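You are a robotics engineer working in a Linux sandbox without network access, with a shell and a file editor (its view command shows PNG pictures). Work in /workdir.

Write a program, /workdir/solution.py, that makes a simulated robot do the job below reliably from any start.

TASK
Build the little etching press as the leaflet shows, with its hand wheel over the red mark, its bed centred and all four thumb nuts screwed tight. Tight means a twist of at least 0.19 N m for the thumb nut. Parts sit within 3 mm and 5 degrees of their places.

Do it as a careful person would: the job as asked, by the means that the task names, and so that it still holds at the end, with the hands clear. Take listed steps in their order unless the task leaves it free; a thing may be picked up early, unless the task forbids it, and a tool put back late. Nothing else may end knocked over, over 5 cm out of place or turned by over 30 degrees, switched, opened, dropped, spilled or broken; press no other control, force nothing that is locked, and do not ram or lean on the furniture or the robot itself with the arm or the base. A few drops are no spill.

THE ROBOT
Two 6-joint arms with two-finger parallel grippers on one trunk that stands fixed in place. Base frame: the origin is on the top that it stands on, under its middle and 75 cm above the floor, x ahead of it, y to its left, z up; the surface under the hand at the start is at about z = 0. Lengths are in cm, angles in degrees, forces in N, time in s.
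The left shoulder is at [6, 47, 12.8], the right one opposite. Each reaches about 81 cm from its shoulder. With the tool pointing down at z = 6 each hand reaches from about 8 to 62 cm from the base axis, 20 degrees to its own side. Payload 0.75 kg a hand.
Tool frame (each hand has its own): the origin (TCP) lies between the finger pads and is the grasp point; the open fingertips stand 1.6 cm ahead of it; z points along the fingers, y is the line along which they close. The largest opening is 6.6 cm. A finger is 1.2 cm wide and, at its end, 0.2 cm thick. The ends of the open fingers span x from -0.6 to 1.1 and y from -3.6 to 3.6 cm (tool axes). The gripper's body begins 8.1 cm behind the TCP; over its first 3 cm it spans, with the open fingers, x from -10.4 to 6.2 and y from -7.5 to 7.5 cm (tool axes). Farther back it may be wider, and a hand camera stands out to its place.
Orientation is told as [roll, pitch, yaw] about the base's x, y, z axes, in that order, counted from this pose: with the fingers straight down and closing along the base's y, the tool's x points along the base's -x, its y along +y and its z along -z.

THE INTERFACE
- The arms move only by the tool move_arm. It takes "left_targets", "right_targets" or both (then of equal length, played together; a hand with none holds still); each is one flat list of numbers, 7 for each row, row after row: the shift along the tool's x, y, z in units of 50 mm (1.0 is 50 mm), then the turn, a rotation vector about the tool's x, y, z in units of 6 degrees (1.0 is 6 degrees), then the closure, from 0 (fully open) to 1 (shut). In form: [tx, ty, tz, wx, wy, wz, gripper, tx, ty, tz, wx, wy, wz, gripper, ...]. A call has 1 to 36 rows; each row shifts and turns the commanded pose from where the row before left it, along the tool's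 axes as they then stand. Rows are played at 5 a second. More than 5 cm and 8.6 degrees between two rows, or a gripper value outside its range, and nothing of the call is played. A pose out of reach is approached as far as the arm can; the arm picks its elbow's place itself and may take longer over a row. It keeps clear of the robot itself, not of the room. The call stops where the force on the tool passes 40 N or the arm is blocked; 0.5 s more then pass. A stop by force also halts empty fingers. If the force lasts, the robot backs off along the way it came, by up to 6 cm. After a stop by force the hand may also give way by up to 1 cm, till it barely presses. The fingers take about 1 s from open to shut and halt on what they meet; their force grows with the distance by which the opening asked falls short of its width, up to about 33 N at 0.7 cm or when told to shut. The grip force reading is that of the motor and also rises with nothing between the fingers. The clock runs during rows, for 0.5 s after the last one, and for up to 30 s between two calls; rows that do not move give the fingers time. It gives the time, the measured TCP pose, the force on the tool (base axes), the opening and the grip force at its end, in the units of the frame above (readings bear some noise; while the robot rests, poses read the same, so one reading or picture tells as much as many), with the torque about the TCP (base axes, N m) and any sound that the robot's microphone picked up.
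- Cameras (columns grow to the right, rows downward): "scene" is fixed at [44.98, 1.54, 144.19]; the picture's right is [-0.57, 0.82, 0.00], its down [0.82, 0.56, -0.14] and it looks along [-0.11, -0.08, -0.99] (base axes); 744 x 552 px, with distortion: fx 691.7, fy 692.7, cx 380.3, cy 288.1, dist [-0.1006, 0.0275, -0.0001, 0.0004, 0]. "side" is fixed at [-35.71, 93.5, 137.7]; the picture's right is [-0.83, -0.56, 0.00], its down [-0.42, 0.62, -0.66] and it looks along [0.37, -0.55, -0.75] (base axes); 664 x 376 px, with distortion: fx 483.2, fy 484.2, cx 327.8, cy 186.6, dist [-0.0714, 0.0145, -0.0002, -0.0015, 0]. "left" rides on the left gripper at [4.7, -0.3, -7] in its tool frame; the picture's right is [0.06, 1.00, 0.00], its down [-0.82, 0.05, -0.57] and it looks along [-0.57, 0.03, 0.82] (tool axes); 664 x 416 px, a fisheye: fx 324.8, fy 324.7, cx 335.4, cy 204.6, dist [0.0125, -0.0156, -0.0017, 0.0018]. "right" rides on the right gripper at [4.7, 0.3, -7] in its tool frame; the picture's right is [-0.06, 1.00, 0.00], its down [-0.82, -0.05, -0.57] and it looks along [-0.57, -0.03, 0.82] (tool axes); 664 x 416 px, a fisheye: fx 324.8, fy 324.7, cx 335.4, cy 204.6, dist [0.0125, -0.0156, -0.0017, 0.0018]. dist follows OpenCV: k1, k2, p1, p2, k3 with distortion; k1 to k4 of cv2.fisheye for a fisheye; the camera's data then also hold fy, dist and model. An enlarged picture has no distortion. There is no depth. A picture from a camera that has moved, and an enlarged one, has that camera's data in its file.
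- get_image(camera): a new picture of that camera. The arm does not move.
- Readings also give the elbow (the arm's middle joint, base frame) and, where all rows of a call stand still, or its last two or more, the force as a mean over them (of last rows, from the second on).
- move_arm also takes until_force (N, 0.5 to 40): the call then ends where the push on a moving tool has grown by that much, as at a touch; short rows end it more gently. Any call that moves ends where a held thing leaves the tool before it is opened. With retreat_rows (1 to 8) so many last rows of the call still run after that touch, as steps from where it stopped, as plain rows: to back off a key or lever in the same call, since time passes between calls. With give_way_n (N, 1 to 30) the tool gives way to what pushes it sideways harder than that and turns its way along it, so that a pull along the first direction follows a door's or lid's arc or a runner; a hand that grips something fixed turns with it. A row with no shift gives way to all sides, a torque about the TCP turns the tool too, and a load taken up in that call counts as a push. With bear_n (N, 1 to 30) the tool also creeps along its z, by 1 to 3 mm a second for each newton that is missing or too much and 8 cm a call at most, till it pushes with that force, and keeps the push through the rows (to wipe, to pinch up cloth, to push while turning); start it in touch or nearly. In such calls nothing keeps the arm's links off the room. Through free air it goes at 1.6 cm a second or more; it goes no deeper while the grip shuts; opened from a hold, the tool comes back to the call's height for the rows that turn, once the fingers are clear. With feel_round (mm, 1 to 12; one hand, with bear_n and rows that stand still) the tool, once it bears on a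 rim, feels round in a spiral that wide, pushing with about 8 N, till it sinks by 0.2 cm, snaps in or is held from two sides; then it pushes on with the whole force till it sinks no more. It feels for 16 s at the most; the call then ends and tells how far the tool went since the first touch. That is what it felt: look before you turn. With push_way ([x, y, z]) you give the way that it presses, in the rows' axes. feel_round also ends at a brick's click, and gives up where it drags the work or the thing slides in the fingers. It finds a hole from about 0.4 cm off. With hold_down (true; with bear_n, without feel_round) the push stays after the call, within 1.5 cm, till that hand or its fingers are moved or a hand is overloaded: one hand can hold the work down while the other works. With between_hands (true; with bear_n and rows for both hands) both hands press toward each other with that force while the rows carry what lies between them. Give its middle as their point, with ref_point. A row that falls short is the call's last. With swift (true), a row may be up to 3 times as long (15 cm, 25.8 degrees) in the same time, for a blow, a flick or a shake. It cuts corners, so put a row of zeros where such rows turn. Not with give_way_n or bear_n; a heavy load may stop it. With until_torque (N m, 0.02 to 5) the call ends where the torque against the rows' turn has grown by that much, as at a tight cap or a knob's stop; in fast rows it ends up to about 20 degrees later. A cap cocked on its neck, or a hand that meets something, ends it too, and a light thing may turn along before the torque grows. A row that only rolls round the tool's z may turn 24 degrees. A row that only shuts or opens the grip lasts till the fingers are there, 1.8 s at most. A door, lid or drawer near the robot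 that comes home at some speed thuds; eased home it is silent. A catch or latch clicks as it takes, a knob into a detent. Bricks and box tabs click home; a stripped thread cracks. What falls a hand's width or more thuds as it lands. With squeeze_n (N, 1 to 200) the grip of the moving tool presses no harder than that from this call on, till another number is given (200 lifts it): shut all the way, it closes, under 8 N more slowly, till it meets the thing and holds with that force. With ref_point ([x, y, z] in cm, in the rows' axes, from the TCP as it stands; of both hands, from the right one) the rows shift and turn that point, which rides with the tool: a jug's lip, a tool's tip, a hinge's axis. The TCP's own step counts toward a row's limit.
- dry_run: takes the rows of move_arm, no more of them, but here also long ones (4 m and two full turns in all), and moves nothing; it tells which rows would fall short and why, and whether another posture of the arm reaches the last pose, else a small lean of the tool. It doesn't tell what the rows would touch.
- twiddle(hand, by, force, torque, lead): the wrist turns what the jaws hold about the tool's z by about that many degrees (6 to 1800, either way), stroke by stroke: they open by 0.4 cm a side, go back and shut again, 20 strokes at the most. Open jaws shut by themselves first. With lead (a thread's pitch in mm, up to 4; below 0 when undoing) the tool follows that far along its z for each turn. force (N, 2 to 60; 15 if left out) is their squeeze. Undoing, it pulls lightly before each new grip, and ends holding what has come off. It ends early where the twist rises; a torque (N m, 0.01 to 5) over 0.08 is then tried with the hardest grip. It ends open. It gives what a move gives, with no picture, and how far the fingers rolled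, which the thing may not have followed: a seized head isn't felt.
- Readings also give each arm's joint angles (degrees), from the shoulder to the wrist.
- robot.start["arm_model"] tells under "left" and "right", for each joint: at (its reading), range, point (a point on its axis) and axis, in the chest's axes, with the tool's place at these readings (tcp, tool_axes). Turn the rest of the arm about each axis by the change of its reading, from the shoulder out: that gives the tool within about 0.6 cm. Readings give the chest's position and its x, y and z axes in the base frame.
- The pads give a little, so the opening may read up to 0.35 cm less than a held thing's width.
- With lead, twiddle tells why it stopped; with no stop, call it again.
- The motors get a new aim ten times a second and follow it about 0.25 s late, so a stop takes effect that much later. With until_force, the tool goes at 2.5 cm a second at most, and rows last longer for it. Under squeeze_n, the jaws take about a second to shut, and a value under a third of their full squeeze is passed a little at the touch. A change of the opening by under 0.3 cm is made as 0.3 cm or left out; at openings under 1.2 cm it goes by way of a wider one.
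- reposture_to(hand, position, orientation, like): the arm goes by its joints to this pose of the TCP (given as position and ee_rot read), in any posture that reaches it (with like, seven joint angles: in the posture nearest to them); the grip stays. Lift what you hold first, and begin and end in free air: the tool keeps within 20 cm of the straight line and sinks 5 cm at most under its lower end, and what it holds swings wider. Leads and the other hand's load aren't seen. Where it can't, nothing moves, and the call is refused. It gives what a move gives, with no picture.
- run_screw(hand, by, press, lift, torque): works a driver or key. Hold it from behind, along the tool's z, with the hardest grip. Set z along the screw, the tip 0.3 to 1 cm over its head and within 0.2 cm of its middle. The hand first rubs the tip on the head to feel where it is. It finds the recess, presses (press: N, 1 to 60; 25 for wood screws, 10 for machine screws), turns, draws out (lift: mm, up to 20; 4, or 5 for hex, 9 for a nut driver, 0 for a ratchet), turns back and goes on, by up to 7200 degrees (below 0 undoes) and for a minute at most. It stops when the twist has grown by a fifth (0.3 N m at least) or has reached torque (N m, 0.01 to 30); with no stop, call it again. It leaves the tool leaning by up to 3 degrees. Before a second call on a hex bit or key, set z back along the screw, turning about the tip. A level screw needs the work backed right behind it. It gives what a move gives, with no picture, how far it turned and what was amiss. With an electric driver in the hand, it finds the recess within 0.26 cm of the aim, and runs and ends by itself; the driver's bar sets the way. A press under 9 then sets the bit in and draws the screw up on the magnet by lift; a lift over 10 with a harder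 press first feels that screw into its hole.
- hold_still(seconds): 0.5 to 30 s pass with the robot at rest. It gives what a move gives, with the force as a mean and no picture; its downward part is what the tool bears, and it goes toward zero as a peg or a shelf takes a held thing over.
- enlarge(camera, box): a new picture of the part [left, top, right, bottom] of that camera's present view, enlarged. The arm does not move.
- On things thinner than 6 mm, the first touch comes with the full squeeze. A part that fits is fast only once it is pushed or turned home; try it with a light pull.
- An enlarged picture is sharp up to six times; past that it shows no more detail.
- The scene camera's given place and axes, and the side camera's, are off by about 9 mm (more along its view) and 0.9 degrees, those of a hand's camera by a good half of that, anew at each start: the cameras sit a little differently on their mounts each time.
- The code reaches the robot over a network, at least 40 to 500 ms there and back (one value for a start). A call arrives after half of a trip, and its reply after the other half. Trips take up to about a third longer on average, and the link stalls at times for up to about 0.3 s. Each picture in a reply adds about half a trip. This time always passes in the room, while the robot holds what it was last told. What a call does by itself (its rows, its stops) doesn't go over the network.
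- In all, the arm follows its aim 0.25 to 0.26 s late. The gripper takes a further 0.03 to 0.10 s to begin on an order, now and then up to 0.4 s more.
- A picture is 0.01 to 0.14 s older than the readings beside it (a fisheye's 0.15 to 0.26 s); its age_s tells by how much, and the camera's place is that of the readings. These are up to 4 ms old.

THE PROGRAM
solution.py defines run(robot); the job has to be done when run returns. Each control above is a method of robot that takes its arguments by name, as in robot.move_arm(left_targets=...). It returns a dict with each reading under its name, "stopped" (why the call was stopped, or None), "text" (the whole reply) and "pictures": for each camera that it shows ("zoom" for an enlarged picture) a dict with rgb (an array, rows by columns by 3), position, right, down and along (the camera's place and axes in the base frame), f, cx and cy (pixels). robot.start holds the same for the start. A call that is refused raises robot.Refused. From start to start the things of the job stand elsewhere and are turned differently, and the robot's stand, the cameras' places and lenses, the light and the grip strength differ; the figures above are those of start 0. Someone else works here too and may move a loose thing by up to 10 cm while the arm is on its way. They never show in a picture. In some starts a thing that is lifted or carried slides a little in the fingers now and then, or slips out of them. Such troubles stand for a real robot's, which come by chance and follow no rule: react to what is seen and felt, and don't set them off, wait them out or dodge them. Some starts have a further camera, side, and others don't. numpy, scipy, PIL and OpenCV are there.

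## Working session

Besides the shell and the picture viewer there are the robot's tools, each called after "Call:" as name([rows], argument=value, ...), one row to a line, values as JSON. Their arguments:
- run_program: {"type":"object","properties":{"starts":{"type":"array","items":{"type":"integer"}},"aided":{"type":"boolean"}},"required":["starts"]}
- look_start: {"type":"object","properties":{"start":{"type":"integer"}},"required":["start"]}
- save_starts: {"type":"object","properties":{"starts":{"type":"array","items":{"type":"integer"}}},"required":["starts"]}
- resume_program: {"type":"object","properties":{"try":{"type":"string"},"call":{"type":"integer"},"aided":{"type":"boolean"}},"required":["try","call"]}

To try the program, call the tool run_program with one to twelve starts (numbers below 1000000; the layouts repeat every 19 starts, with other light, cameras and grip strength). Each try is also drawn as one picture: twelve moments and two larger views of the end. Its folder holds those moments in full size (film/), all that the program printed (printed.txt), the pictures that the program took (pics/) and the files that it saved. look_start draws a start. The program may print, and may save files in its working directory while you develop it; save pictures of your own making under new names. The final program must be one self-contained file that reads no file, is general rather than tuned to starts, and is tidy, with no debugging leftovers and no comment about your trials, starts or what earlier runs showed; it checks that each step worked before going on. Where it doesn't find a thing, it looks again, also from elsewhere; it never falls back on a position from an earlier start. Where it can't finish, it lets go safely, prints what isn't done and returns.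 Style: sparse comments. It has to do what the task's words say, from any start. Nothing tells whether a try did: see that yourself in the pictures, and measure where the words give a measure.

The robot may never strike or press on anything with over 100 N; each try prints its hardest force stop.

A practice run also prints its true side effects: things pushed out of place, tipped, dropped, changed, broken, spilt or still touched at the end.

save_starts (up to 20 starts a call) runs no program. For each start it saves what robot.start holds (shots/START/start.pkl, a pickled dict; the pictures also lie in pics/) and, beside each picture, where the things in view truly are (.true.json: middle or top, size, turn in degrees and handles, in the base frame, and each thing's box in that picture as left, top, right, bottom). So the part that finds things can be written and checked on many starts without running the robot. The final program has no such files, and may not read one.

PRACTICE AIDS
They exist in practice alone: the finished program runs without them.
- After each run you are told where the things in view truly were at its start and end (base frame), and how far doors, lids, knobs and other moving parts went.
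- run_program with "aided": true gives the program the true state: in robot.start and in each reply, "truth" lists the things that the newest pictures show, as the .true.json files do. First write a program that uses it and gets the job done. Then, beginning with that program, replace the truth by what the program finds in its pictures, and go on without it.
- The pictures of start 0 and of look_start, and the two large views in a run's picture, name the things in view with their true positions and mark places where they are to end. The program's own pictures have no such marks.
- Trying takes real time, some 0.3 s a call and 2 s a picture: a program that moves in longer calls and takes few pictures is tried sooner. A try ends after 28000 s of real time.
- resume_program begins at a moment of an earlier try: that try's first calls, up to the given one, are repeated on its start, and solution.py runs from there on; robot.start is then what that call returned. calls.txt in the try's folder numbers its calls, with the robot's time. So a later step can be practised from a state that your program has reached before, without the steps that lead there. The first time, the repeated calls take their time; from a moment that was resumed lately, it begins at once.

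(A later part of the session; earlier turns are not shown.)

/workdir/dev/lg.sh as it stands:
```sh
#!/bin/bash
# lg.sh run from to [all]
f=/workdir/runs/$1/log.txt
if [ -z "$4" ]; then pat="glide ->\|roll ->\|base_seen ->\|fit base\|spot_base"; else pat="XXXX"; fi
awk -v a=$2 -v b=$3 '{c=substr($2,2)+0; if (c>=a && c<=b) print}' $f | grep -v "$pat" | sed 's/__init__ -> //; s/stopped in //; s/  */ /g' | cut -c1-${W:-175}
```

Call:
run_program(starts=[0,1,2,3,4,6,9,13,17,5], aided=true)

```text
start 0: the program ran to its end; ended at 1360 s after 1039 calls; force stops 0; side effects: none; picture: runs/018_start0/film.png
truly, at the start (base frame, cm): bearing block middle [46.6, 22.7, 2.3], turned -156.0 degrees; bearing block middle [25.2, 6.6, 2.3], turned -76.0 degrees; bearing block middle [47.3, 11.6, 2.3], turned 42.0 degrees; bearing block middle [23.7, 21.1, 2.3], turned 93.0 degrees; lower press roller middle [37.9, 12.0, 2.6], turned -180.0 degrees; thin bed roller middle [35.8, 27.0, 2.0], turned -180.0 degrees; thin bed roller middle [41.8, 27.0, 2.0], turned -180.0 degrees; spacer sleeve middle [18.7, -23.3, 0.7], turned -77.0 degrees; spacer sleeve middle [19.1, -11.5, 0.7], turned 97.0 degrees; spacer sleeve middle [19.5, -52.6, 0.7], turned 31.0 degrees; spacer sleeve middle [18.6, -39.9, 0.7], turned -1.0 degrees; press bed middle [33.3, -21.3, 1.4], turned -90.0 degrees; top press roller middle [39.9, -36.6, 3.9], turned -180.0 degrees; bridge bar middle [27.3, 26.5, 1.3], turned -90.0 degrees; bridge bar middle [29.3, 34.4, 1.3], turned 91.0 degrees; thumb nut middle [12.1, -13.5, 0.9], turned -154.0 degrees
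truly, at the end (base frame, cm): bearing block middle [32.8, -1.6, 3.5], turned 90.0 degrees; bearing block middle [32.8, -11.5, 3.5], turned 90.0 degrees; bearing block middle [32.8, -1.4, 7.9], turned 90.0 degrees; bearing block middle [32.8, -11.6, 7.9], turned 90.0 degrees; lower press roller middle [32.8, -6.5, 4.3], turned -180.0 degrees; thin bed roller middle [25.3, -6.5, 5.0], turned 0.0 degrees; thin bed roller middle [40.3, -6.5, 5.0], turned 0.0 degrees; spacer sleeve middle [29.8, -11.6, 5.7], turned -77.0 degrees; spacer sleeve middle [35.8, -1.5, 5.7], turned -52.0 degrees; spacer sleeve middle [35.8, -11.6, 5.7], turned 151.0 degrees; press bed middle [32.7, -6.5, 6.4], turned -90.0 degrees; top press roller middle [32.8, -8.2, 8.7], turned 180.0 degrees; bridge bar middle [32.8, -11.5, 9.9], turned -90.0 degrees; bridge bar middle [32.7, -1.5, 9.9], turned -90.0 degrees; thumb nut middle [29.8, -11.5, 11.4], turned -176.0 degrees; thumb nut middle [28.3, -37.0, 1.7], turned 87.0 degrees
Not finished: a thumb nut would not go tight. Not in place: thumb nut, thumb nut, thumb nut. Nuts not tight: 4.

start 1: the program ran to its end; ended at 1870 s after 1173 calls; force stops 0; side effects: none; picture: runs/018_start1/film.png
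truly, at the start (base frame, cm): bearing block middle [45.4, 6.0, 2.3], turned 76.0 degrees; bearing block middle [47.7, 21.2, 2.3], turned 179.0 degrees; bearing block middle [18.6, 7.9, 0.9], turned -64.0 degrees; bearing block middle [19.9, 18.1, 2.1], turned 102.0 degrees; lower press roller middle [37.8, 12.0, 2.6], turned -180.0 degrees; thin bed roller middle [35.8, 27.0, 2.0], turned -180.0 degrees; thin bed roller middle [41.8, 27.0, 2.0], turned -180.0 degrees; spacer sleeve middle [49.0, -39.9, 1.5], turned 97.0 degrees; spacer sleeve middle [18.2, -8.9, 0.7], turned 162.0 degrees; spacer sleeve middle [25.1, -40.6, 1.5], turned 11.0 degrees; spacer sleeve middle [18.3, -42.3, 0.7], turned -27.0 degrees; press bed middle [33.3, -21.3, 1.4], turned -90.0 degrees; top press roller middle [39.9, -36.6, 3.9], turned -180.0 degrees; bridge bar middle [27.7, 39.2, 0.5], turned -9.0 degrees; bridge bar middle [27.3, 31.5, 1.3], turned -90.0 degrees; thumb nut middle [48.9, -20.5, 1.7], turned 37.0 degrees
truly, at the end (base frame, cm): bearing block middle [32.8, -1.5, 3.5], turned 90.0 degrees; bearing block middle [32.8, -11.5, 3.5], turned -90.0 degrees; bearing block middle [32.7, -1.4, 7.9], turned -90.0 degrees; bearing block middle [32.8, -11.5, 7.9], turned 90.0 degrees; lower press roller middle [32.8, -6.5, 4.3], turned 180.0 degrees; thin bed roller middle [40.3, -6.5, 5.0], turned 180.0 degrees; thin bed roller middle [25.3, -6.5, 5.0], turned -180.0 degrees; spacer sleeve middle [29.8, -1.5, 5.7], turned 83.0 degrees; spacer sleeve middle [29.8, -11.5, 5.7], turned 134.0 degrees; spacer sleeve middle [35.8, -11.5, 5.7], turned -2.0 degrees; spacer sleeve middle [35.8, -1.5, 5.7], turned 115.0 degrees; press bed middle [32.6, -6.5, 6.4], turned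 -90.0 degrees; top press roller middle [32.7, -8.0, 8.7], turned -180.0 degrees; bridge bar middle [32.8, -11.5, 9.9], turned 91.0 degrees; bridge bar middle [32.7, -1.5, 9.9], turned 90.0 degrees; thumb nut middle [48.9, -20.5, 1.7], turned 37.0 degrees
Not finished: a thumb nut would not go tight. Not in place: thumb nut, thumb nut, thumb nut. Nuts not tight: 4.

start 2: the program ran to its end; ended at 1377 s after 754 calls; force stops 1, the hardest at 46 N; side effects: none; picture: runs/018_start2/film.png
truly, at the start (base frame, cm): bearing block middle [22.2, 11.7, 2.3], turned 76.0 degrees; bearing block middle [45.3, 14.7, 2.3], turned 37.0 degrees; bearing block middle [27.6, 24.4, 2.3], turned 71.0 degrees; bearing block middle [51.4, 31.8, 2.0], turned 139.0 degrees; lower press roller middle [37.9, 17.0, 2.6], turned 180.0 degrees; thin bed roller middle [35.8, 32.0, 2.0], turned 180.0 degrees; thin bed roller middle [41.8, 32.0, 2.0], turned 180.0 degrees; spacer sleeve middle [49.0, -15.4, 1.5], turned 73.0 degrees; spacer sleeve middle [18.1, -24.8, 0.7], turned 25.0 degrees; spacer sleeve middle [18.7, -33.1, 0.7], turned 66.0 degrees; spacer sleeve middle [12.1, -34.5, 0.7], turned 87.0 degrees; press bed middle [22.9, -14.9, 1.4], turned -81.0 degrees; top press roller middle [39.9, -31.6, 3.9], turned -180.0 degrees; bridge bar middle [27.1, 35.5, 1.3], turned 107.0 degrees; bridge bar middle [27.4, 49.3, 0.5], turned -106.0 degrees; thumb nut middle [48.6, -32.9, 1.7], turned 163.0 degrees
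truly, at the end (base frame, cm): bearing block middle [32.8, -6.6, 7.9], turned -90.0 degrees; bearing block middle [32.7, -6.6, 3.5], turned -90.0 degrees; bearing block middle [32.8, 3.4, 3.5], turned 90.0 degrees; bearing block middle [32.9, 3.5, 7.9], turned -91.0 degrees; lower press roller middle [32.7, -1.7, 4.3], turned 180.0 degrees; thin bed roller middle [40.3, -1.6, 5.0], turned 0.0 degrees; thin bed roller middle [25.3, -1.5, 5.0], turned 180.0 degrees; spacer sleeve middle [35.8, -6.6, 5.7], turned -4.0 degrees; spacer sleeve middle [29.8, -6.6, 5.7], turned 24.0 degrees; spacer sleeve middle [29.8, 3.4, 5.7], turned -129.0 degrees; spacer sleeve middle [35.8, 3.5, 5.7], turned -23.0 degrees; press bed middle [32.9, -1.5, 6.4], turned 90.0 degrees; top press roller middle [39.9, -31.6, 3.9], turned 180.0 degrees; bridge bar middle [27.1, 35.5, 1.3], turned 107.0 degrees; bridge bar middle [27.4, 49.3, 0.5], turned -106.0 degrees; thumb nut middle [48.6, -32.9, 1.7], turned 163.0 degrees
Not finished: no bearing block was found that the fingers can take. Not in place: bearing block, top roller, bridge bar, bridge bar, thumb nut, thumb nut, thumb nut, thumb nut. Nuts not tight: 4.

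start 3: the program ran to its end; ended at 2672 s after 1574 calls; force stops 3, the hardest at 45 N; side effects: none; picture: runs/018_start3/film.png
truly, at the start (base frame, cm): bearing block middle [30.7, 24.5, 2.3], turned 32.0 degrees; bearing block middle [20.3, 21.1, 2.1], turned 43.0 degrees; bearing block middle [48.2, 15.0, 2.3], turned -27.0 degrees; bearing block middle [47.1, 28.8, 2.3], turned -23.0 degrees; lower press roller middle [37.8, 17.0, 2.6], turned -180.0 degrees; thin bed roller middle [35.8, 32.0, 2.0], turned -180.0 degrees; thin bed roller middle [41.8, 32.0, 2.0], turned -180.0 degrees; spacer sleeve middle [46.5, 1.2, 1.5], turned 90.0 degrees; spacer sleeve middle [47.8, -31.3, 1.5], turned -174.0 degrees; spacer sleeve middle [7.0, -32.0, 0.7], turned -85.0 degrees; spacer sleeve middle [20.7, -32.9, 0.7], turned -91.0 degrees; press bed middle [36.6, -15.2, 1.4], turned -94.0 degrees; top press roller middle [39.9, -31.6, 3.9], turned -180.0 degrees; bridge bar middle [27.6, 33.3, 1.3], turned 77.0 degrees; bridge bar middle [28.0, 41.9, 1.0], turned 157.0 degrees; thumb nut middle [33.8, -23.2, 1.7], turned -120.0 degrees
truly, at the end (base frame, cm): bearing block middle [32.9, -6.6, 3.5], turned -90.0 degrees; bearing block middle [20.3, 21.0, 2.1], turned 43.0 degrees; bearing block middle [32.8, 3.5, 3.5], turned 90.0 degrees; bearing block middle [47.1, 28.8, 2.3], turned -23.0 degrees; lower press roller middle [32.9, -1.4, 4.3], turned 180.0 degrees; thin bed roller middle [35.8, 32.0, 2.0], turned -180.0 degrees; thin bed roller middle [41.8, 32.0, 2.0], turned -180.0 degrees; spacer sleeve middle [46.5, 1.2, 1.5], turned 90.0 degrees; spacer sleeve middle [47.8, -31.3, 1.5], turned -174.0 degrees; spacer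 sleeve middle [7.0, -32.0, 0.7], turned -85.0 degrees; spacer sleeve middle [20.7, -32.9, 0.7], turned -91.0 degrees; press bed middle [36.6, -15.2, 1.4], turned -94.0 degrees; top press roller middle [39.9, -31.6, 3.9], turned -180.0 degrees; bridge bar middle [27.6, 33.3, 1.3], turned 77.0 degrees; bridge bar middle [28.0, 41.9, 1.0], turned 157.0 degrees; thumb nut middle [33.8, -23.2, 1.7], turned -120.0 degrees
Not finished: no lower roller was found that the fingers can take. Not in place: lower roller, thin roller, thin roller, sleeve, sleeve, sleeve, sleeve, bed, bearing block, bearing block, top roller, bridge bar, bridge bar, thumb nut, thumb nut, thumb nut, thumb nut. Nuts not tight: 4.

start 4: the program ran to its end; ended at 1235 s after 951 calls; force stops 0; side effects: none; picture: runs/018_start4/film.png
truly, at the start (base frame, cm): bearing block middle [26.2, 5.2, 2.3], turned 118.0 degrees; bearing block middle [49.4, 20.5, 2.3], turned -56.0 degrees; bearing block middle [43.8, 7.3, 2.3], turned -30.0 degrees; bearing block middle [18.0, 12.5, 1.5], turned 169.0 degrees; lower press roller middle [37.9, 12.0, 2.6], turned 180.0 degrees; thin bed roller middle [35.8, 27.0, 2.0], turned -180.0 degrees; thin bed roller middle [41.8, 27.0, 2.0], turned -180.0 degrees; spacer sleeve middle [18.9, -2.4, 0.7], turned -168.0 degrees; spacer sleeve middle [49.0, -25.2, 1.5], turned 157.0 degrees; spacer sleeve middle [18.3, -48.5, 0.7], turned 55.0 degrees; spacer sleeve middle [26.2, -54.5, 0.7], turned -40.0 degrees; press bed middle [20.8, -22.1, 1.3], turned 98.0 degrees; top press roller middle [39.9, -36.6, 3.9], turned -180.0 degrees; bridge bar middle [27.2, 24.9, 1.3], turned -115.0 degrees; bridge bar middle [29.4, 31.9, 1.3],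 turned 83.0 degrees; thumb nut middle [19.7, -7.2, 0.9], turned 180.0 degrees
truly, at the end (base frame, cm): bearing block middle [32.8, -11.6, 7.9], turned -90.0 degrees; bearing block middle [32.8, -1.4, 3.5], turned 90.0 degrees; bearing block middle [32.8, -1.5, 7.9], turned 90.0 degrees; bearing block middle [32.8, -11.5, 3.5], turned -90.0 degrees; lower press roller middle [32.8, -6.5, 4.3], turned 180.0 degrees; thin bed roller middle [25.3, -6.6, 5.0], turned 180.0 degrees; thin bed roller middle [40.3, -6.5, 5.0], turned 180.0 degrees; spacer sleeve middle [29.8, -1.5, 5.7], turned -156.0 degrees; spacer sleeve middle [29.8, -11.5, 5.7], turned 159.0 degrees; spacer sleeve middle [35.9, -1.5, 5.7], turned -22.0 degrees; spacer sleeve middle [35.8, -11.6, 5.7], turned -101.0 degrees; press bed middle [32.8, -6.6, 6.4], turned 90.0 degrees; top press roller middle [32.8, -8.3, 8.7], turned 180.0 degrees; bridge bar middle [32.8, -1.5, 9.9], turned 91.0 degrees; bridge bar middle [32.8, -11.6, 9.9], turned -90.0 degrees; thumb nut middle [19.7, -7.2, 0.9], turned 180.0 degrees
Not finished: a thumb nut would not go tight. Not in place: thumb nut, thumb nut, thumb nut. Nuts not tight: 4.

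start 6: the program ran to its end; ended at 3029 s after 1958 calls; force stops 1, the hardest at 40 N; side effects: none; picture: runs/018_start6/film.png
truly, at the start (base frame, cm): bearing block middle [27.3, 15.0, 2.3], turned -27.0 degrees; bearing block middle [22.0, 25.1, 2.3], turned -91.0 degrees; bearing block middle [46.8, 4.2, 2.3], turned -4.0 degrees; bearing block middle [47.4, 14.1, 2.3], turned -30.0 degrees; lower press roller middle [37.9, 17.0, 2.6], turned 180.0 degrees; thin bed roller middle [35.8, 32.0, 2.0], turned 180.0 degrees; thin bed roller middle [41.8, 32.0, 2.0], turned 180.0 degrees; spacer sleeve middle [27.2, -21.6, 1.5], turned 164.0 degrees; spacer sleeve middle [45.3, -28.6, 1.5], turned -125.0 degrees; spacer sleeve middle [24.5, -42.1, 1.5], turned 69.0 degrees; spacer sleeve middle [5.7, -35.6, 0.7], turned -35.0 degrees; press bed middle [33.3, -16.3, 1.4], turned -90.0 degrees; top press roller middle [39.9, -31.6, 3.9], turned -180.0 degrees; bridge bar middle [34.9, 46.8, 0.5], turned 95.0 degrees; bridge bar middle [28.7, 33.3, 1.3], turned 103.0 degrees; thumb nut middle [18.7, -27.9, 0.9], turned 106.0 degrees
truly, at the end (base frame, cm): bearing block middle [32.7, -6.5, 3.5], turned 90.0 degrees; bearing block middle [32.7, 3.6, 3.5], turned 90.0 degrees; bearing block middle [32.8, 3.6, 7.9], turned 90.0 degrees; bearing block middle [32.9, -6.5, 7.9], turned 90.0 degrees; lower press roller middle [32.7, -1.6, 4.3], turned 180.0 degrees; thin bed roller middle [40.3, -1.5, 5.0], turned 0.0 degrees; thin bed roller middle [25.3, -1.5, 5.0], turned 0.0 degrees; spacer sleeve middle [35.8, -6.5, 5.7], turned 119.0 degrees; spacer sleeve middle [29.8, -6.5, 5.7], turned -113.0 degrees; spacer sleeve middle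 [29.8, 3.5, 5.7], turned -53.0 degrees; spacer sleeve middle [35.7, 3.5, 5.7], turned -24.0 degrees; press bed middle [32.8, -1.6, 6.4], turned 90.0 degrees; top press roller middle [32.9, -3.2, 8.7], turned -180.0 degrees; bridge bar middle [32.7, 3.5, 9.9], turned 90.0 degrees; bridge bar middle [32.7, -6.6, 9.9], turned -90.0 degrees; thumb nut middle [18.7, -27.9, 0.9], turned 106.0 degrees
Not finished: a thumb nut would not go tight. Not in place: thumb nut, thumb nut, thumb nut. Nuts not tight: 4.

start 9: the program ran to its end; ended at 1339 s after 982 calls; force stops 0; side effects: none; picture: runs/018_start9/film.png
truly, at the start (base frame, cm): bearing block middle [27.3, 11.5, 2.3], turned -90.0 degrees; bearing block middle [46.8, 24.7, 2.3], turned 160.0 degrees; bearing block middle [18.2, 8.6, 1.5], turned -179.0 degrees; bearing block middle [18.2, 21.7, 1.5], turned -152.0 degrees; lower press roller middle [37.9, 17.0, 2.6], turned 180.0 degrees; thin bed roller middle [35.8, 32.0, 2.0], turned 180.0 degrees; thin bed roller middle [41.8, 32.0, 2.0], turned 180.0 degrees; spacer sleeve middle [47.8, -22.9, 1.5], turned -67.0 degrees; spacer sleeve middle [18.8, -23.3, 0.7], turned -36.0 degrees; spacer sleeve middle [17.8, -41.9, 0.7], turned -102.0 degrees; spacer sleeve middle [18.5, -33.6, 0.7], turned -9.0 degrees; press bed middle [26.8, -15.5, 1.4], turned -79.0 degrees; top press roller middle [39.9, -31.6, 3.9], turned -180.0 degrees; bridge bar middle [35.1, 47.6, 0.5], turned -44.0 degrees; bridge bar middle [27.0, 30.9, 1.3], turned 153.0 degrees; thumb nut middle [46.0, -17.4, 1.7], turned 29.0 degrees
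truly, at the end (base frame, cm): bearing block middle [32.8, 3.6, 7.9], turned -90.0 degrees; bearing block middle [32.8, -6.5, 7.9], turned 90.0 degrees; bearing block middle [32.7, -6.5, 3.5], turned 90.0 degrees; bearing block middle [32.7, 3.6, 3.5], turned 90.0 degrees; lower press roller middle [32.7, -1.4, 4.3], turned 180.0 degrees; thin bed roller middle [25.3, -1.4, 5.0], turned 0.0 degrees; thin bed roller middle [40.3, -1.6, 5.0], turned -180.0 degrees; spacer sleeve middle [29.8, 3.4, 5.7], turned 101.0 degrees; spacer sleeve middle [29.8, -6.5, 5.7], turned -97.0 degrees; spacer sleeve middle [35.8, 3.4, 5.7], turned 143.0 degrees; press bed middle [33.0, -1.6, 6.4], turned -90.0 degrees; top press roller middle [32.8, -3.3, 8.7], turned -180.0 degrees; bridge bar middle [32.8, -6.5, 9.9], turned 91.0 degrees; bridge bar middle [32.8, 3.5, 9.9], turned -90.0 degrees; thumb nut middle [46.0, -17.4, 1.7], turned 29.0 degrees; thumb nut middle [33.2, -43.8, 0.9], turned 77.0 degrees
Not finished: a thumb nut would not go tight. Not in place: thumb nut, thumb nut, thumb nut. Nuts not tight: 4.

start 13: the program ran to its end; ended at 4873 s after 2816 calls; force stops 4, the hardest at 46 N; side effects: none; picture: runs/018_start13/film.png
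truly, at the start (base frame, cm): bearing block middle [13.7, 14.5, 1.5], turned -16.0 degrees; bearing block middle [42.3, 39.0, 2.3], turned 35.0 degrees; bearing block middle [23.1, 17.2, 2.3], turned -61.0 degrees; bearing block middle [17.8, 24.1, 2.3], turned -86.0 degrees; lower press roller middle [32.9, 17.0, 2.6], turned -180.0 degrees; thin bed roller middle [30.8, 32.0, 2.0], turned -180.0 degrees; thin bed roller middle [36.8, 32.0, 2.0], turned -180.0 degrees; spacer sleeve middle [35.4, -45.4, 0.7], turned 2.0 degrees; spacer sleeve middle [13.8, -22.4, 0.7], turned 166.0 degrees; spacer sleeve middle [17.8, -45.2, 0.7], turned -72.0 degrees; spacer sleeve middle [13.5, -37.0, 0.7], turned -175.0 degrees; press bed middle [25.5, -15.1, 1.4], turned 100.0 degrees; top press roller middle [34.9, -31.6, 3.9], turned -180.0 degrees; bridge bar middle [22.3, 31.5, 1.3], turned -90.0 degrees; bridge bar middle [27.6, 41.0, 1.1], turned 50.0 degrees; thumb nut middle [41.5, -16.7, 1.7], turned -48.0 degrees
truly, at the end (base frame, cm): bearing block middle [27.8, -6.5, 3.5], turned -90.0 degrees; bearing block middle [27.7, 3.4, 3.5], turned -90.0 degrees; bearing block middle [23.1, 17.2, 2.3], turned -61.0 degrees; bearing block middle [17.8, 24.1, 2.3], turned -86.0 degrees; lower press roller middle [27.7, -1.6, 4.3], turned 1.0 degrees; thin bed roller middle [30.8, 32.0, 2.0], turned 180.0 degrees; thin bed roller middle [36.8, 32.0, 2.0], turned 180.0 degrees; spacer sleeve middle [35.4, -45.4, 0.7], turned 2.0 degrees; spacer sleeve middle [13.8, -22.4, 0.7], turned 166.0 degrees; spacer sleeve middle [17.8, -45.2, 0.7], turned -72.0 degrees; spacer sleeve middle [13.5, -37.0, 0.7], turned -175.0 degrees; press bed middle [25.5, -15.1, 1.4], turned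 100.0 degrees; top press roller middle [34.9, -31.6, 3.9], turned 180.0 degrees; bridge bar middle [22.3, 31.5, 1.3], turned -90.0 degrees; bridge bar middle [27.6, 41.0, 1.1], turned 50.0 degrees; thumb nut middle [41.5, -16.7, 1.7], turned -48.0 degrees
Not finished: no lower roller was found that the fingers can take. Not in place: lower roller, thin roller, thin roller, sleeve, sleeve, sleeve, sleeve, bed, bearing block, bearing block, top roller, bridge bar, bridge bar, thumb nut, thumb nut, thumb nut, thumb nut. Nuts not tight: 4.

start 17: the program ran to its end; ended at 9017 s after 4747 calls; force stops 0; side effects: none; picture: runs/018_start17/film.png
truly, at the start (base frame, cm): bearing block middle [51.4, 21.6, 2.1], turned 49.0 degrees; bearing block middle [44.7, 37.1, 0.9], turned -82.0 degrees; bearing block middle [29.7, 10.8, 2.3], turned -76.0 degrees; bearing block middle [27.3, 21.5, 2.3], turned -90.0 degrees; lower press roller middle [37.8, 12.0, 2.6], turned -180.0 degrees; thin bed roller middle [35.8, 27.0, 2.0], turned -180.0 degrees; thin bed roller middle [41.8, 27.0, 2.0], turned -180.0 degrees; spacer sleeve middle [23.4, -32.2, 1.5], turned 138.0 degrees; spacer sleeve middle [51.2, -29.5, 0.7], turned 92.0 degrees; spacer sleeve middle [19.2, -43.9, 0.7], turned 65.0 degrees; spacer sleeve middle [20.1, -38.4, 0.7], turned -94.0 degrees; press bed middle [34.3, -19.2, 1.4], turned 95.0 degrees; top press roller middle [39.9, -36.6, 3.9], turned -180.0 degrees; bridge bar middle [27.3, 26.5, 1.3], turned -90.0 degrees; bridge bar middle [27.0, 35.8, 1.1], turned 146.0 degrees; thumb nut middle [18.1, -15.7, 0.9], turned 106.0 degrees
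truly, at the end (base frame, cm): bearing block middle [32.8, -1.5, 3.5], turned 90.0 degrees; bearing block middle [44.7, 37.1, 0.9], turned -82.0 degrees; bearing block middle [29.7, 10.8, 2.3], turned -76.0 degrees; bearing block middle [32.8, -11.5, 3.5], turned 90.0 degrees; lower press roller middle [32.8, -6.4, 4.3], turned -180.0 degrees; thin bed roller middle [40.3, -6.5, 5.0], turned -180.0 degrees; thin bed roller middle [25.3, -6.5, 5.0], turned 0.0 degrees; spacer sleeve middle [29.8, -11.5, 5.7], turned 138.0 degrees; spacer sleeve middle [35.8, -11.5, 5.7], turned 52.0 degrees; spacer sleeve middle [35.8, -11.4, 7.1], turned 52.0 degrees; spacer sleeve middle [29.8, -1.5, 5.7], turned -158.0 degrees; press bed middle [34.3, -19.2, 1.4], turned 95.0 degrees; top press roller middle [39.9, -36.6, 3.9], turned -180.0 degrees; bridge bar middle [27.3, 26.5, 1.3], turned -90.0 degrees; bridge bar middle [27.0, 35.8, 1.1], turned 146.0 degrees; thumb nut middle [18.1, -15.7, 0.9], turned 106.0 degrees
Not finished: a sleeve would not go into its place. Not in place: sleeve, sleeve, bed, bearing block, bearing block, top roller, bridge bar, bridge bar, thumb nut, thumb nut, thumb nut, thumb nut. Nuts not tight: 4.

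start 5: the program ran to its end; ended at 1298 s after 1038 calls; force stops 0; side effects: none; picture: runs/018_start5/film.png
truly, at the start (base frame, cm): bearing block middle [48.0, -0.1, 2.3], turned 35.0 degrees; bearing block middle [47.9, 8.2, 2.3], turned -57.0 degrees; bearing block middle [18.7, 15.4, 1.5], turned 31.0 degrees; bearing block middle [18.5, 3.0, 1.5], turned -33.0 degrees; lower press roller middle [37.9, 12.0, 2.6], turned 180.0 degrees; thin bed roller middle [35.8, 27.0, 2.0], turned 180.0 degrees; thin bed roller middle [41.8, 27.0, 2.0], turned 180.0 degrees; spacer sleeve middle [19.1, -30.4, 0.7], turned -51.0 degrees; spacer sleeve middle [18.7, -14.4, 0.7], turned 71.0 degrees; spacer sleeve middle [18.9, -42.4, 0.7], turned 6.0 degrees; spacer sleeve middle [25.4, -42.0, 1.5], turned 99.0 degrees; press bed middle [40.1, -19.8, 1.4], turned -97.0 degrees; top press roller middle [39.9, -36.6, 3.9], turned -180.0 degrees; bridge bar middle [27.3, 26.5, 1.3], turned -90.0 degrees; bridge bar middle [26.8, 35.4, 1.1], turned -136.0 degrees; thumb nut middle [48.8, -29.4, 1.7], turned -82.0 degrees
truly, at the end (base frame, cm): bearing block middle [32.8, -1.4, 7.9], turned 90.0 degrees; bearing block middle [32.8, -11.6, 7.9], turned 90.0 degrees; bearing block middle [32.8, -1.5, 3.5], turned -90.0 degrees; bearing block middle [32.8, -11.6, 3.5], turned 90.0 degrees; lower press roller middle [32.8, -6.6, 4.3], turned -180.0 degrees; thin bed roller middle [40.3, -6.6, 5.0], turned 0.0 degrees; thin bed roller middle [25.3, -6.4, 5.0], turned 180.0 degrees; spacer sleeve middle [35.8, -11.5, 5.7], turned -88.0 degrees; spacer sleeve middle [29.8, -1.5, 5.7], turned 85.0 degrees; spacer sleeve middle [35.8, -1.5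, 5.7], turned 157.0 degrees; spacer sleeve middle [29.8, -11.5, 5.7], turned -95.0 degrees; press bed middle [32.7, -6.5, 6.4], turned 90.0 degrees; top press roller middle [32.8, -8.0, 8.7], turned 180.0 degrees; bridge bar middle [32.8, -11.5, 9.9], turned -90.0 degrees; bridge bar middle [32.8, -1.5, 9.9], turned 90.0 degrees; thumb nut middle [48.8, -29.4, 1.7], turned -82.0 degrees
Not finished: a thumb nut would not go tight. Not in place: thumb nut, thumb nut, thumb nut. Nuts not tight: 4.
```

```bash
cd /workdir; n=$(grep -n "tighten -" runs/018_start0/log.txt | head -1 | cut -d: -f1); sed -n "$((n-22)),$((n+60))p" runs/018_start0/log.txt | sed 's/  */ /g' | cut -c1-170
```

```text
 997 c656 glide -> z3.80 miss [-0.19 -0.08 -0.21 -0.36 0.03 -0.36] F[ 0.1 -0.7 1.3]
 998 c657 glide -> z3.80 miss [-0.18 -0.02 0.02 0.02 0.11 0.12] F[ 1.1 -0.5 0.8]
 999 c658 glide -> z3.80 miss [ 0.13 -0.01 -0.15 -0.31 -0.05 0.23] F[ 0.1 3.2 -0.8]
 1000 c659 glide -> z1.95 miss [ 0.12 0.1 0.01 -0.1 -0.2 -0.51] F[ 0.2 -0.9 0.1]
 1003 c661 glide -> z7.45 miss [ 0. -0.13 0.02 -0.1 0.02 0.8 ] F[ 0.6 -0.1 -2.2]
 1003 c661 pick -> ok w2.22
 1003 c661 __init__ -> plan 0.9 right (30.2,-12.0,12.1) l0 e75 r0.10 o3.3
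 1012 c665 fit thumb nut 0.68 n139 d[ 0.02 -0.02 0.02 0.11 -0. -7.13] s0 all 0.68
 1012 c665 inspect -> True held [0.36 0.03 1.07] w2.22
 1012 c665 fit base 0.60 n94 d[ 0.01 -0.06 0. -0.16 -0. -0. ] s0 all 0.60
 1012 c665 base_seen -> [ 0.01 -0.03 0. -0.16 -0. -0. ]
 1012 c665 __init__ -> plan 0.4 right (30.2,-12.0,12.1) l0 e75 r0.10 o3.3
 1012 c665 insert right (30.2,-12.0,12.1) l0 e75 r0.10 o3.3
 1014 c666 glide -> z14.67 miss [-0.02 -0.04 -0.01 0.41 -0.29 0.31] F[0.1 0.6 1.9]
 1016 c667 glide -> z13.32 miss [-0.1 -0.02 0.03 -0.04 -0.07 -0.44] F[-0.6 0.3 1.8]
 1017 c668 glide -> z13.24 miss [-0.02 -0. 0.12 -0.2 0.13 0.43] F[ 4.6 6. -2.8]
 1017 c668 insert -> in
 1019 c670 glide -> z15.70 miss [ 0.11 -0.02 0.05 -0.08 -0. 0.58] F[-0.1 0.6 -2.9]
 1021 c674 fit base 0.65 n107 d[ 0.01 -0.04 0.02 -0.07 0.05 -0.03] s0 all 0.65
 1021 c674 base_seen -> [ 0.02 -0.03 0.02 -0.07 0.05 -0.03]
 1021 c674 fit thumb nut 0.61 n183 d[-0. 0.05 -0.08 0.03 -0.05 0.48] s0 all 0.61
 1021 c674 check_seat -> SEATED [-0. 0. 0.] TRUE [ 0. -0. -0.1] t0
 1021 c674 tighten -------- tighten
 1023 c675 back_off BACK right
 1027 c681 fit base 0.63 n102 d[-0. -0.08 0.02 -0.11 0.05 -0.03] s-0 all 0.63
 1027 c681 base_seen -> [ 0.01 -0.06 0.02 -0.11 0.05 -0.03]
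 1027 c681 fit thumb nut 0.68 n179 d[-0.01 0.05 -0.09 0.02 -0.11 0.51] s0 all 0.68
 1027 c681 measure -> thumb nut [-3.01 -4.95 0.71] yaw 30
 1029 c682 glide -> z13.29 miss [ 0.07 0.09 0.05 0.07 -0.17 0.23] F[-0.3 0.2 2.1]
 1033 c684 roll -> 285 True j6 133.1 w 2.22 F [2.3, 0.8, 0.4] [0.02, -0.21, 0.04]
 1037 c686 roll -> -284 True j6 -148.7 w 3.83 F [-0.4, -0.6, -0.3] [0.03, 0.04, -0.06]
 1038 c689 fit base 0.71 n49 d[-0.02 -0.05 0.01 -0.07 0.06 0.02] s-0 all 0.71
 1038 c689 base_seen -> [-0.01 -0.04 0.01 -0.07 0.06 0.02]
 1038 c689 fit thumb nut 0.72 n182 d[ 0.01 -0.04 -0.07 -0.04 -0.06 5.65] s0 all 0.72
 1038 c689 measure -> thumb nut [-3. -4.98 0.64] yaw 5
 1040 c690 glide -> z13.20 miss [-0.16 -0.29 -0.54 -0.87 0.43 -0.68] F[ 0. 0.7 -1.8]
 1040 c691 back_off BACK right
 1044 c695 roll -> 2 True j6 -150.4 w 3.83 F [0.6, 0.7, -0.3] [0.01, -0.02, 0.05]
 1045 c698 fit base 0.58 n105 d[ 0.01 -0.1 0.03 -0.14 0.05 -0.03] s0 all 0.58
 1045 c698 base_seen -> [ 0.02 -0.07 0.03 -0.14 0.05 -0.03]
 1045 c698 fit thumb nut 0.67 n180 d[ 0. -0.01 -0.01 0.09 0.01 0.14] s0 all 0.67
 1045 c698 measure -> thumb nut [-3. -4.99 0.62] yaw 5
 1047 c699 glide -> z13.22 miss [ 0.18 0.18 0.37 0.47 -0.32 0.12] F[-0.9 0. 1.9]
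 1048 c700 glide -> z13.22 miss [-0.06 -0.11 -0.2 -0.06 0.1 0.14] F[-0.3 0.3 -1.4]
 1049 c701 glide -> z13.22 miss [0.03 0.06 0.11 0.07 0.05 0.11] F[2.6 3.7 0.6]
 1053 c703 roll -> 285 True j6 132.6 w 2.22 F [2.0, 2.5, -0.1] [0.01, -0.28, 0.04]
 1057 c705 roll -> -283 True j6 -149.3 w 3.83 F [2.0, 2.3, 0.1] [0.03, -0.08, -0.04]
 1058 c708 fit base 0.74 n52 d[-0.01 -0.08 -0. -0.12 0.05 0.01] s-0 all 0.74
 1058 c708 base_seen -> [-0. -0.06 -0. -0.12 0.05 0.01]
 1058 c708 fit thumb nut 0.69 n184 d[ 0.01 0. -0.09 -0.12 0.1 -1.64] s0 all 0.69
 1058 c708 measure -> thumb nut [-2.99 -4.99 0.54] yaw 4
 1060 c709 glide -> z13.10 miss [ 0. -0.07 -0.03 -0.15 0.05 0.11] F[-1.3 -2.9 -0.7]
 1064 c711 roll -> 285 True j6 132.8 w 2.35 F [-0.1, -3.3, -0.1] [-0.04, -0.02, 0.06]
 1068 c713 roll -> -284 True j6 -149.5 w 3.85 F [-0.4, -1.0, 0.2] [-0.01, 0.0, -0.01]
 1070 c716 fit base 0.61 n100 d[ 0. -0.05 0.03 -0.1 0.06 -0.02] s-0 all 0.61
 1070 c716 base_seen -> [ 0.02 -0.04 0.03 -0.1 0.06 -0.02]
 1070 c716 fit thumb nut 0.69 n182 d[ -0. 0. -0.1 0.07 -0.09 -13.1 ] s0 all 0.69
 1070 c716 measure -> thumb nut [-2.99 -4.98 0.44] yaw 21
 1071 c717 glide -> z13.03 miss [ 0.21 0.14 -0.04 0.16 -0.13 0.02] F[1.9 3. 0.9]
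 1072 c718 glide -> z13.03 miss [-0.09 0. -0.01 -0.14 0.04 0.01] F[-2.1 -3.2 -0.7]
 1076 c720 roll -> 285 True j6 132.8 w 2.38 F [-1.6, -1.4, 0.7] [0.07, 0.06, 0.03]
 1080 c722 roll -> -283 True j6 -148.9 w 3.76 F [0.8, 0.2, -0.2] [-0.01, -0.02, -0.01]
 1081 c725 fit base 0.69 n78 d[ 0.01 -0.06 0. -0.1 0.04 0.02] s-0 all 0.69
 1081 c725 base_seen -> [ 0.01 -0.04 0. -0.1 0.04 0.02]
 1081 c725 fit thumb nut 0.74 n181 d[-0.01 -0. -0.11 -0.07 0.03 15.22] s0 all 0.74
 1081 c725 measure -> thumb nut [-3. -4.99 0.33] yaw 6
 1082 c726 glide -> z12.89 miss [ 0.15 0.22 -0.04 -0.15 -0.18 0.1 ] F[ 1.2 3.3 -0.1]
 1083 c727 glide -> z12.89 miss [ 0.01 0.04 -0.09 0.31 -0.19 -0.17] F[-2. -2.8 -0.2]
 1088 c729 roll -> 285 True j6 133.2 w 2.22 F [-1.0, -4.3, -0.1] [0.05, 0.15, 0.07]
 1092 c731 roll -> -283 True j6 -149.2 w 3.83 F [-0.4, -0.4, -0.3] [0.0, -0.09, -0.05]
 1093 c734 fit base 0.63 n81 d[-0. -0.06 0. -0.09 0.04 0.01] s-1 all 0.63
 1093 c734 base_seen -> [ 0. -0.04 0. -0.09 0.04 0.01]
 1093 c734 fit thumb nut 0.69 n149 d[ 0.01 0. -0.1 -0. 0. -15.08] s0 all 0.69
 1093 c734 measure -> thumb nut [-2.99 -4.98 0.23] yaw 21
 1094 c735 glide -> z12.80 miss [ 0.2 0.18 0.04 -0.07 0.09 0.07] F[2.8 3.4 0.2]
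 1095 c736 glide -> z12.80 miss [ 0.01 -0.05 -0.06 -0.02 0. 0.1 ] F[-1.4 -2.7 -1.1]
 1099 c738 roll -> 285 True j6 133.0 w 2.31 F [-3.6, -3.6, -0.5] [0.13, -0.11, 0.05]
 1103 c740 roll -> -283 True j6 -148.9 w 3.83 F [-1.4, -1.7, -0.8] [-0.01, -0.02, -0.03]
 1104 c743 fit base 0.65 n78 d[ 0. -0.07 0. -0.09 0.05 -0.02] s-0 all 0.65
 1104 c743 base_seen -> [ 0.01 -0.05 0. -0.09 0.05 -0.02]
 1104 c743 fit thumb nut 0.69 n146 d[ 0. -0. -0.09 0.14 -0.05 -12.07] s0 all 0.69
 1104 c743 measure -> thumb nut [-2.99 -4.99 0.14] yaw 9
 1106 c744 glide -> z12.70 miss [ 0.05 0.2 -0.11 0.26 0.12 -0.11] F[2.6 3.6 0.4]
```

```bash
cd /workdir && n=$(grep -n "tighten -" runs/018_start0/log.txt | head -1 | cut -d: -f1); sed -n "$((n+60)),$((n+150))p" runs/018_start0/log.txt | grep -v "fit base\|base_seen" | sed 's/  */ /g' | cut -c1-130
```

```text
 1106 c744 glide -> z12.70 miss [ 0.05 0.2 -0.11 0.26 0.12 -0.11] F[2.6 3.6 0.4]
 1106 c745 glide -> z12.70 miss [ 0.01 -0.11 0.03 -0.32 0.17 -0.14] F[-1.7 -2.2 -1.2]
 1108 c746 roll RAISED Stopped('targets must be a list of 7 to 252 entries')
 1109 c747 back_off BACK right
 1113 c751 roll -> 1 True j6 -150.4 w 3.78 F [-0.9, -0.9, -1.0] [0.01, -0.05, 0.06]
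 1114 c754 fit thumb nut 0.61 n139 d[-0. -0. 0. 0.19 0.01 1.24] s0 all 0.61
 1114 c754 measure -> thumb nut [-2.99 -4.99 0.14] yaw 10
 1116 c755 glide -> z12.73 miss [ 0.12 0.11 0.41 0.18 -0.22 0.37] F[-0.9 0.2 0.7]
 1117 c756 glide -> z12.73 miss [-0.03 -0. -0.21 -0.23 0.22 -0.02] F[-0.5 -0.2 -2.3]
 1117 c757 glide -> z12.73 miss [-0.08 -0.03 0.08 0.26 -0.11 -0.1 ] F[-1. -2.1 -1. ]
 1118 c758 roll RAISED Stopped('targets must be a list of 7 to 252 entries')
 1120 c759 back_off BACK right
 1123 c763 roll -> 1 True j6 -150.8 w 3.78 F [0.2, 1.1, -1.2] [-0.03, 0.06, 0.07]
 1124 c766 fit thumb nut 0.65 n144 d[-0. 0. -0.01 0.04 -0.05 -0.01] s0 all 0.65
 1124 c766 measure -> thumb nut [-2.99 -4.99 0.13] yaw 10
 1127 c767 glide -> z12.71 miss [ 0.11 0.13 0.25 0.39 -0.21 0.78] F[-0.4 -0.2 2. ]
 1127 c768 glide -> z12.71 miss [-0.12 -0.2 -0.14 -0.32 0.17 -0.12] F[ 0. 0.5 -1.3]
 1128 c769 glide -> z12.71 miss [ 0.02 0.03 0.02 0.08 0.03 -0.12] F[ 1.7 2.1 -0.9]
 1130 c770 roll RAISED Stopped('targets must be a list of 7 to 252 entries')
 1131 c771 back_off BACK right
 1134 c775 roll -> 1 True j6 -150.6 w 3.78 F [0.2, 0.4, -1.7] [0.0, -0.03, 0.04]
 1135 c778 fit thumb nut 0.59 n140 d[0. 0. 0.01 0.08 0.07 1.46] s0 all 0.59
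 1135 c778 measure -> thumb nut [-2.99 -4.99 0.14] yaw 11
 1138 c779 glide -> z12.73 miss [ 0.13 0. 0.38 0.41 -0.22 0.38] F[-0.6 0.4 1. ]
 1138 c780 glide -> z12.73 miss [ 0.05 -0.03 -0.18 -0.19 0.13 -0.21] F[-0.2 0.8 -1.7]
 1139 c781 glide -> z12.73 miss [-0.06 -0.01 -0.03 -0.05 0.07 -0.22] F[-2.3 -2.2 -1. ]
 1140 c782 roll RAISED Stopped('targets must be a list of 7 to 252 entries')
 1142 c783 back_off BACK right
 1145 c787 roll -> 1 True j6 -150.4 w 3.78 F [0.4, 0.6, -1.6] [0.04, -0.04, 0.05]
 1147 c790 fit thumb nut 0.63 n142 d[-0. -0. -0. -0.02 -0.07 0.12] s0 all 0.63
 1147 c790 measure -> thumb nut [-2.99 -4.99 0.14] yaw 12
 1149 c791 glide -> z12.73 miss [ 0.08 0.18 0.43 0.2 -0.24 0.16] F[0.7 0.9 1.5]
 1150 c792 glide -> z12.73 miss [-0.04 -0.19 -0.16 -0.14 0.27 -0.11] F[ 0. -0.7 -0.7]
 1150 c793 glide -> z12.73 miss [ 0.16 0.09 0.01 0.34 -0.05 -0.11] F[0.7 3.1 0. ]
 1151 c794 glide -> z12.73 miss [-0.11 -0.09 0.02 -0.07 -0.14 0.19] F[-2.1 -2.6 0.3]
 1152 c795 roll RAISED Stopped('targets must be a list of 7 to 252 entries')
 1153 c796 back_off BACK right
 1157 c800 roll -> 1 True j6 -150.6 w 3.78 F [0.5, 0.4, -1.2] [0.0, -0.02, 0.05]
 1158 c803 fit thumb nut 0.64 n141 d[-0. -0. -0. -0.04 -0.01 0.42] s0 all 0.64
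 1158 c803 measure -> thumb nut [-3. -4.99 0.14] yaw 12
 1160 c804 glide -> z12.73 miss [-0.01 0.14 0.37 0.24 -0.32 0.28] F[-0.7 0.5 1.4]
 1161 c805 glide -> z12.73 miss [ 0.01 -0.18 -0.18 0.18 0.31 -0.4 ] F[-0.2 -0.5 -1.7]
 1162 c806 glide -> z12.73 miss [ 0.16 -0.03 0.05 -0.06 -0.14 -0.12] F[ 1.8 3.7 -0.7]
 1163 c807 glide -> z12.73 miss [ 0.03 0.06 0.07 -0.2 -0.09 0.17] F[-2. -2.3 -0.6]
 1164 c808 roll RAISED Stopped('targets must be a list of 7 to 252 entries')
 1165 c809 back_off BACK right
 1169 c813 roll -> 1 True j6 -150.3 w 3.78 F [-0.7, -0.9, -2.1] [0.0, -0.05, 0.06]
 1170 c816 fit thumb nut 0.62 n141 d[0.01 0. 0.01 0.01 0.03 0.09] s0 all 0.62
 1170 c816 measure -> thumb nut [-2.99 -4.99 0.15] yaw 12
 1172 c817 glide -> z12.72 miss [ 0.05 0.18 0.26 0.6 -0.37 0.2 ] F[0.4 0.4 0.5]
 1173 c818 glide -> z12.72 miss [-0.01 -0.06 -0.11 -0.47 0.23 0.17] F[ 0. 0.3 -1.6]
 1174 c819 roll RAISED Stopped('targets must be a list of 7 to 252 entries')
 1175 c820 back_off BACK right
 1179 c824 roll -> 1 True j6 -150.2 w 3.78 F [-0.7, -1.2, -2.3] [0.01, -0.06, 0.02]
 1180 c827 fit thumb nut 0.59 n139 d[-0. -0. -0. -0.04 -0.02 0.5 ] s0 all 0.59
 1180 c827 measure -> thumb nut [-2.99 -4.99 0.14] yaw 13
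 1182 c828 glide -> z12.72 miss [ 0.18 0.19 0.42 0.51 -0.19 0.07] F[-0.2 1.1 1.2]
 1183 c829 glide -> z12.72 miss [ 0.05 -0.16 -0.19 -0.15 -0.18 0.01] F[ 0.9 2. -2.1]
 1184 c830 glide -> z12.72 miss [-0. 0.05 -0.06 0.04 0.12 -0.12] F[ 2.5 2.9 -1. ]
 1185 c831 roll RAISED Stopped('targets must be a list of 7 to 252 entries')
 1186 c832 back_off BACK right
 1190 c836 roll -> 1 True j6 -150.3 w 3.78 F [0.7, 0.3, -1.6] [-0.01, -0.04, 0.06]
 1191 c839 fit thumb nut 0.60 n140 d[-0. 0. 0. 0.08 0.01 1.17] s0 all 0.60
 1191 c839 measure -> thumb nut [-2.99 -4.99 0.14] yaw 14
 1193 c840 glide -> z12.72 miss [ 0.12 0.09 0.48 0.36 -0.36 0.47] F[1.1 0.1 0.7]
 1194 c841 glide -> z12.72 miss [ 0.02 -0.06 -0.15 -0.14 0.03 -0.21] F[ 0.5 0.5 -1.8]
 1195 c842 roll RAISED Stopped('targets must be a list of 7 to 252 entries')
 1196 c843 back_off BACK right
 1200 c847 roll -> 1 True j6 -150.4 w 3.78 F [1.1, 2.2, -0.2] [-0.03, -0.01, 0.04]
 1201 c850 fit thumb nut 0.61 n140 d[ 0. -0. 0. -0.04 0. 0.37] s0 all 0.61
 1201 c850 measure -> thumb nut [-2.99 -4.99 0.15] yaw 14
 1203 c851 glide -> z12.73 miss [ 0.18 0.25 0.56 0.8 -0.59 0.49] F[0.6 0.5 0.9]
 1204 c852 glide -> z12.73 miss [-0.03 -0.04 -0.09 -0.28 0.08 -0.12] F[ 0.6 0.3 -1. ]
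```

```bash
cd /workdir && grep "========" runs/018_start3/log.txt | cut -c1-80; W=200 dev/lg.sh 018_start3 150 330 | head -70
```

```text
   154 c102  fill ======== bearing block [ 0.  -5.   1.5] cpu38 MB281
   261 c149  fill ======== bearing block [0.  5.  1.5] cpu46 MB296
   322 c189  fill ======== lower roller [0.  0.  2.3] cpu48 MB299
 274 c155 fit bearing block 0.57 n255 d[ 0.17 0.39 0.05 0.84 -0.07 -3.42] s0 all 0.57 0.56 0.28 0.25 0.20 0.34 0.23 0.35 0.22 0.17 0.18 0.15 0.16 0.22
 274 c155 fit notch 0.74 n14 d[ 0.01 0.01 -0.01 -0.01 0.01 0. ] s0 all 0.74
 274 c155 refind -> [47.28 15.88 2.29] yaw64 tilt0.0 TRUE [ 0.2 -0.2 0. ] t0
 274 c155 plan 1.7 left (47.3,15.9,2.3) l0 e49 r0.00 o3.4 | left (32.0,4.2,3.5) l0 e46 r0.10 o2.7
 274 c155 pick left (47.3,15.9,2.3) l0 e49 r0.00 o3.4
 284 c161 pick -> ok w1.73
 284 c161 plan 1.8 left (32.0,4.2,3.5) l0 e46 r0.10 o2.7
 289 c165 fit bearing block 0.67 n229 d[ 0. -0.01 -0.03 0.36 0.26 -0.36] s0 all 0.67
 289 c165 inspect -> True held [0.4 0.01 0.78] w1.73
 289 c165 plan 1.7 left (32.0,4.2,3.5) l0 e47 r0.10 o2.7
 289 c165 insert left (32.0,4.2,3.5) l0 e47 r0.10 o2.7
 298 c172 STOP move_arm row 11 (left hand): the force on the tool passed its limit at 40 N (the readings are from after the stop); the commanded pose is now the me []
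 298 c172 glide RAISED Stopped('row 11 (left hand): the force on the tool passed its limit at 40 N (the readings are from after the stop); the commanded pose is now the measured one')
 298 c172 insert RAISED Stopped('row 11 (left hand): the force on the tool passed its limit at 40 N (the readings are from after the stop); the commanded pose is now the measured one')
 298 c172 back_off BACK left
 300 c174 plan 2.1 left (32.0,4.2,3.5) l0 e44 r0.10 o2.7
 307 c178 fit bearing block 0.64 n241 d[ 0. 0. 0.76 0.35 -1.13 -0.22] s0 all 0.64
 307 c178 inspect -> True held [0.39 0.01 0.02] w1.73
 307 c178 plan 3.3 left (32.0,4.2,3.5) l1 e45 r1.30 o2.7
 307 c178 insert left (32.0,4.2,3.5) l1 e45 r1.30 o2.7
 316 c183 insert -> in
 322 c189 fit bearing block 0.66 n211 d[-0.01 -0.03 0.02 0.03 -0.25 0.03] s0 all 0.66
 322 c189 check_seat -> SEATED [-0. 0. 0.] TRUE [0. 0. 0.] t0
 322 c189 fill ======== lower roller [0. 0. 2.3] cpu48 MB299
 322 c189 plan 1.5 left (36.9,17.7,2.6) l9 e87 r0.00 o4.6 | left (32.1,-0.8,4.3) l9 e40 r0.10 o3.9
 328 c194 fit lower roller+ 0.61 n326 d[-0.04 0.01 -0.03 -0.61 -0.46 0.03] s1 all 0.61 0.60
 328 c194 refind -> [36.85 17.74 2.57] yaw1 tilt0.0 TRUE [ 0.3 -0. 0. ] t90
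 328 c194 plan 1.1 left (36.8,17.7,2.6) l9 e87 r0.00 o4.6 | left (32.1,-0.8,4.3) l9 e40 r0.10 o3.9
 328 c194 pick left (36.8,17.7,2.6) l9 e87 r0.00 o4.6
 337 c200 pick -> ok w2.92
 337 c200 plan 1.0 left (32.1,-0.8,4.3) l9 e40 r0.10 o3.9
 341 c204 fit lower roller 0.63 n188 d[-0.02 -0.07 0.02 -0.04 -0. 0.05] s-0 all 0.63
 341 c204 inspect -> True held [0.42 0.02 0.86] w2.92
 341 c204 plan 0.5 left (32.1,-0.8,4.3) l9 e40 r0.10 o3.9
 341 c204 insert left (32.1,-0.8,4.3) l9 e40 r0.10 o3.9
 347 c208 insert -> in
 353 c214 fit lower roller 0.59 n207 d[-0.07 0.1 -0.39 -0.47 -0.01 0.54] s-4 all 0.34 0.59 0.44 0.47 0.31 0.35
 353 c214 check_seat -> NOT SEATED [-0.02 -0.18 0.86] TRUE [ 0.1 0.3 -0.9] t90
 353 c214 plan 1.3 right (32.1,-1.0,5.2) l5 e43 r0.00 o4.6 | right (32.1,-0.8,4.3) l9 e49 r0.10 o3.9
 363 c220 search SEARCH lower roller [32.09 -0.98 0. ]
 379 c230 survey -> 3
 379 c230 find lower roller next 0.28
 379 c230 find lower roller next 0.34
 421 c258 survey -> 9
 421 c258 find lower roller next 0.31 | 0.32 [ 50.46 -14.78 1.89] yaw0 tilt0.3
 421 c258 find lower roller next 0.39 | 0.37 [35.32 -9.93 2.3 ] yaw87 tilt0.0
 475 c287 survey -> 9
 475 c287 find lower roller next 0.27
 475 c287 find lower roller next 0.39 | 0.33 [50.4 6.96 1.51] yaw-1 tilt0.0
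 518 c316 survey -> 9
 518 c316 find lower roller next 0.16
 518 c316 find lower roller next 0.43
```

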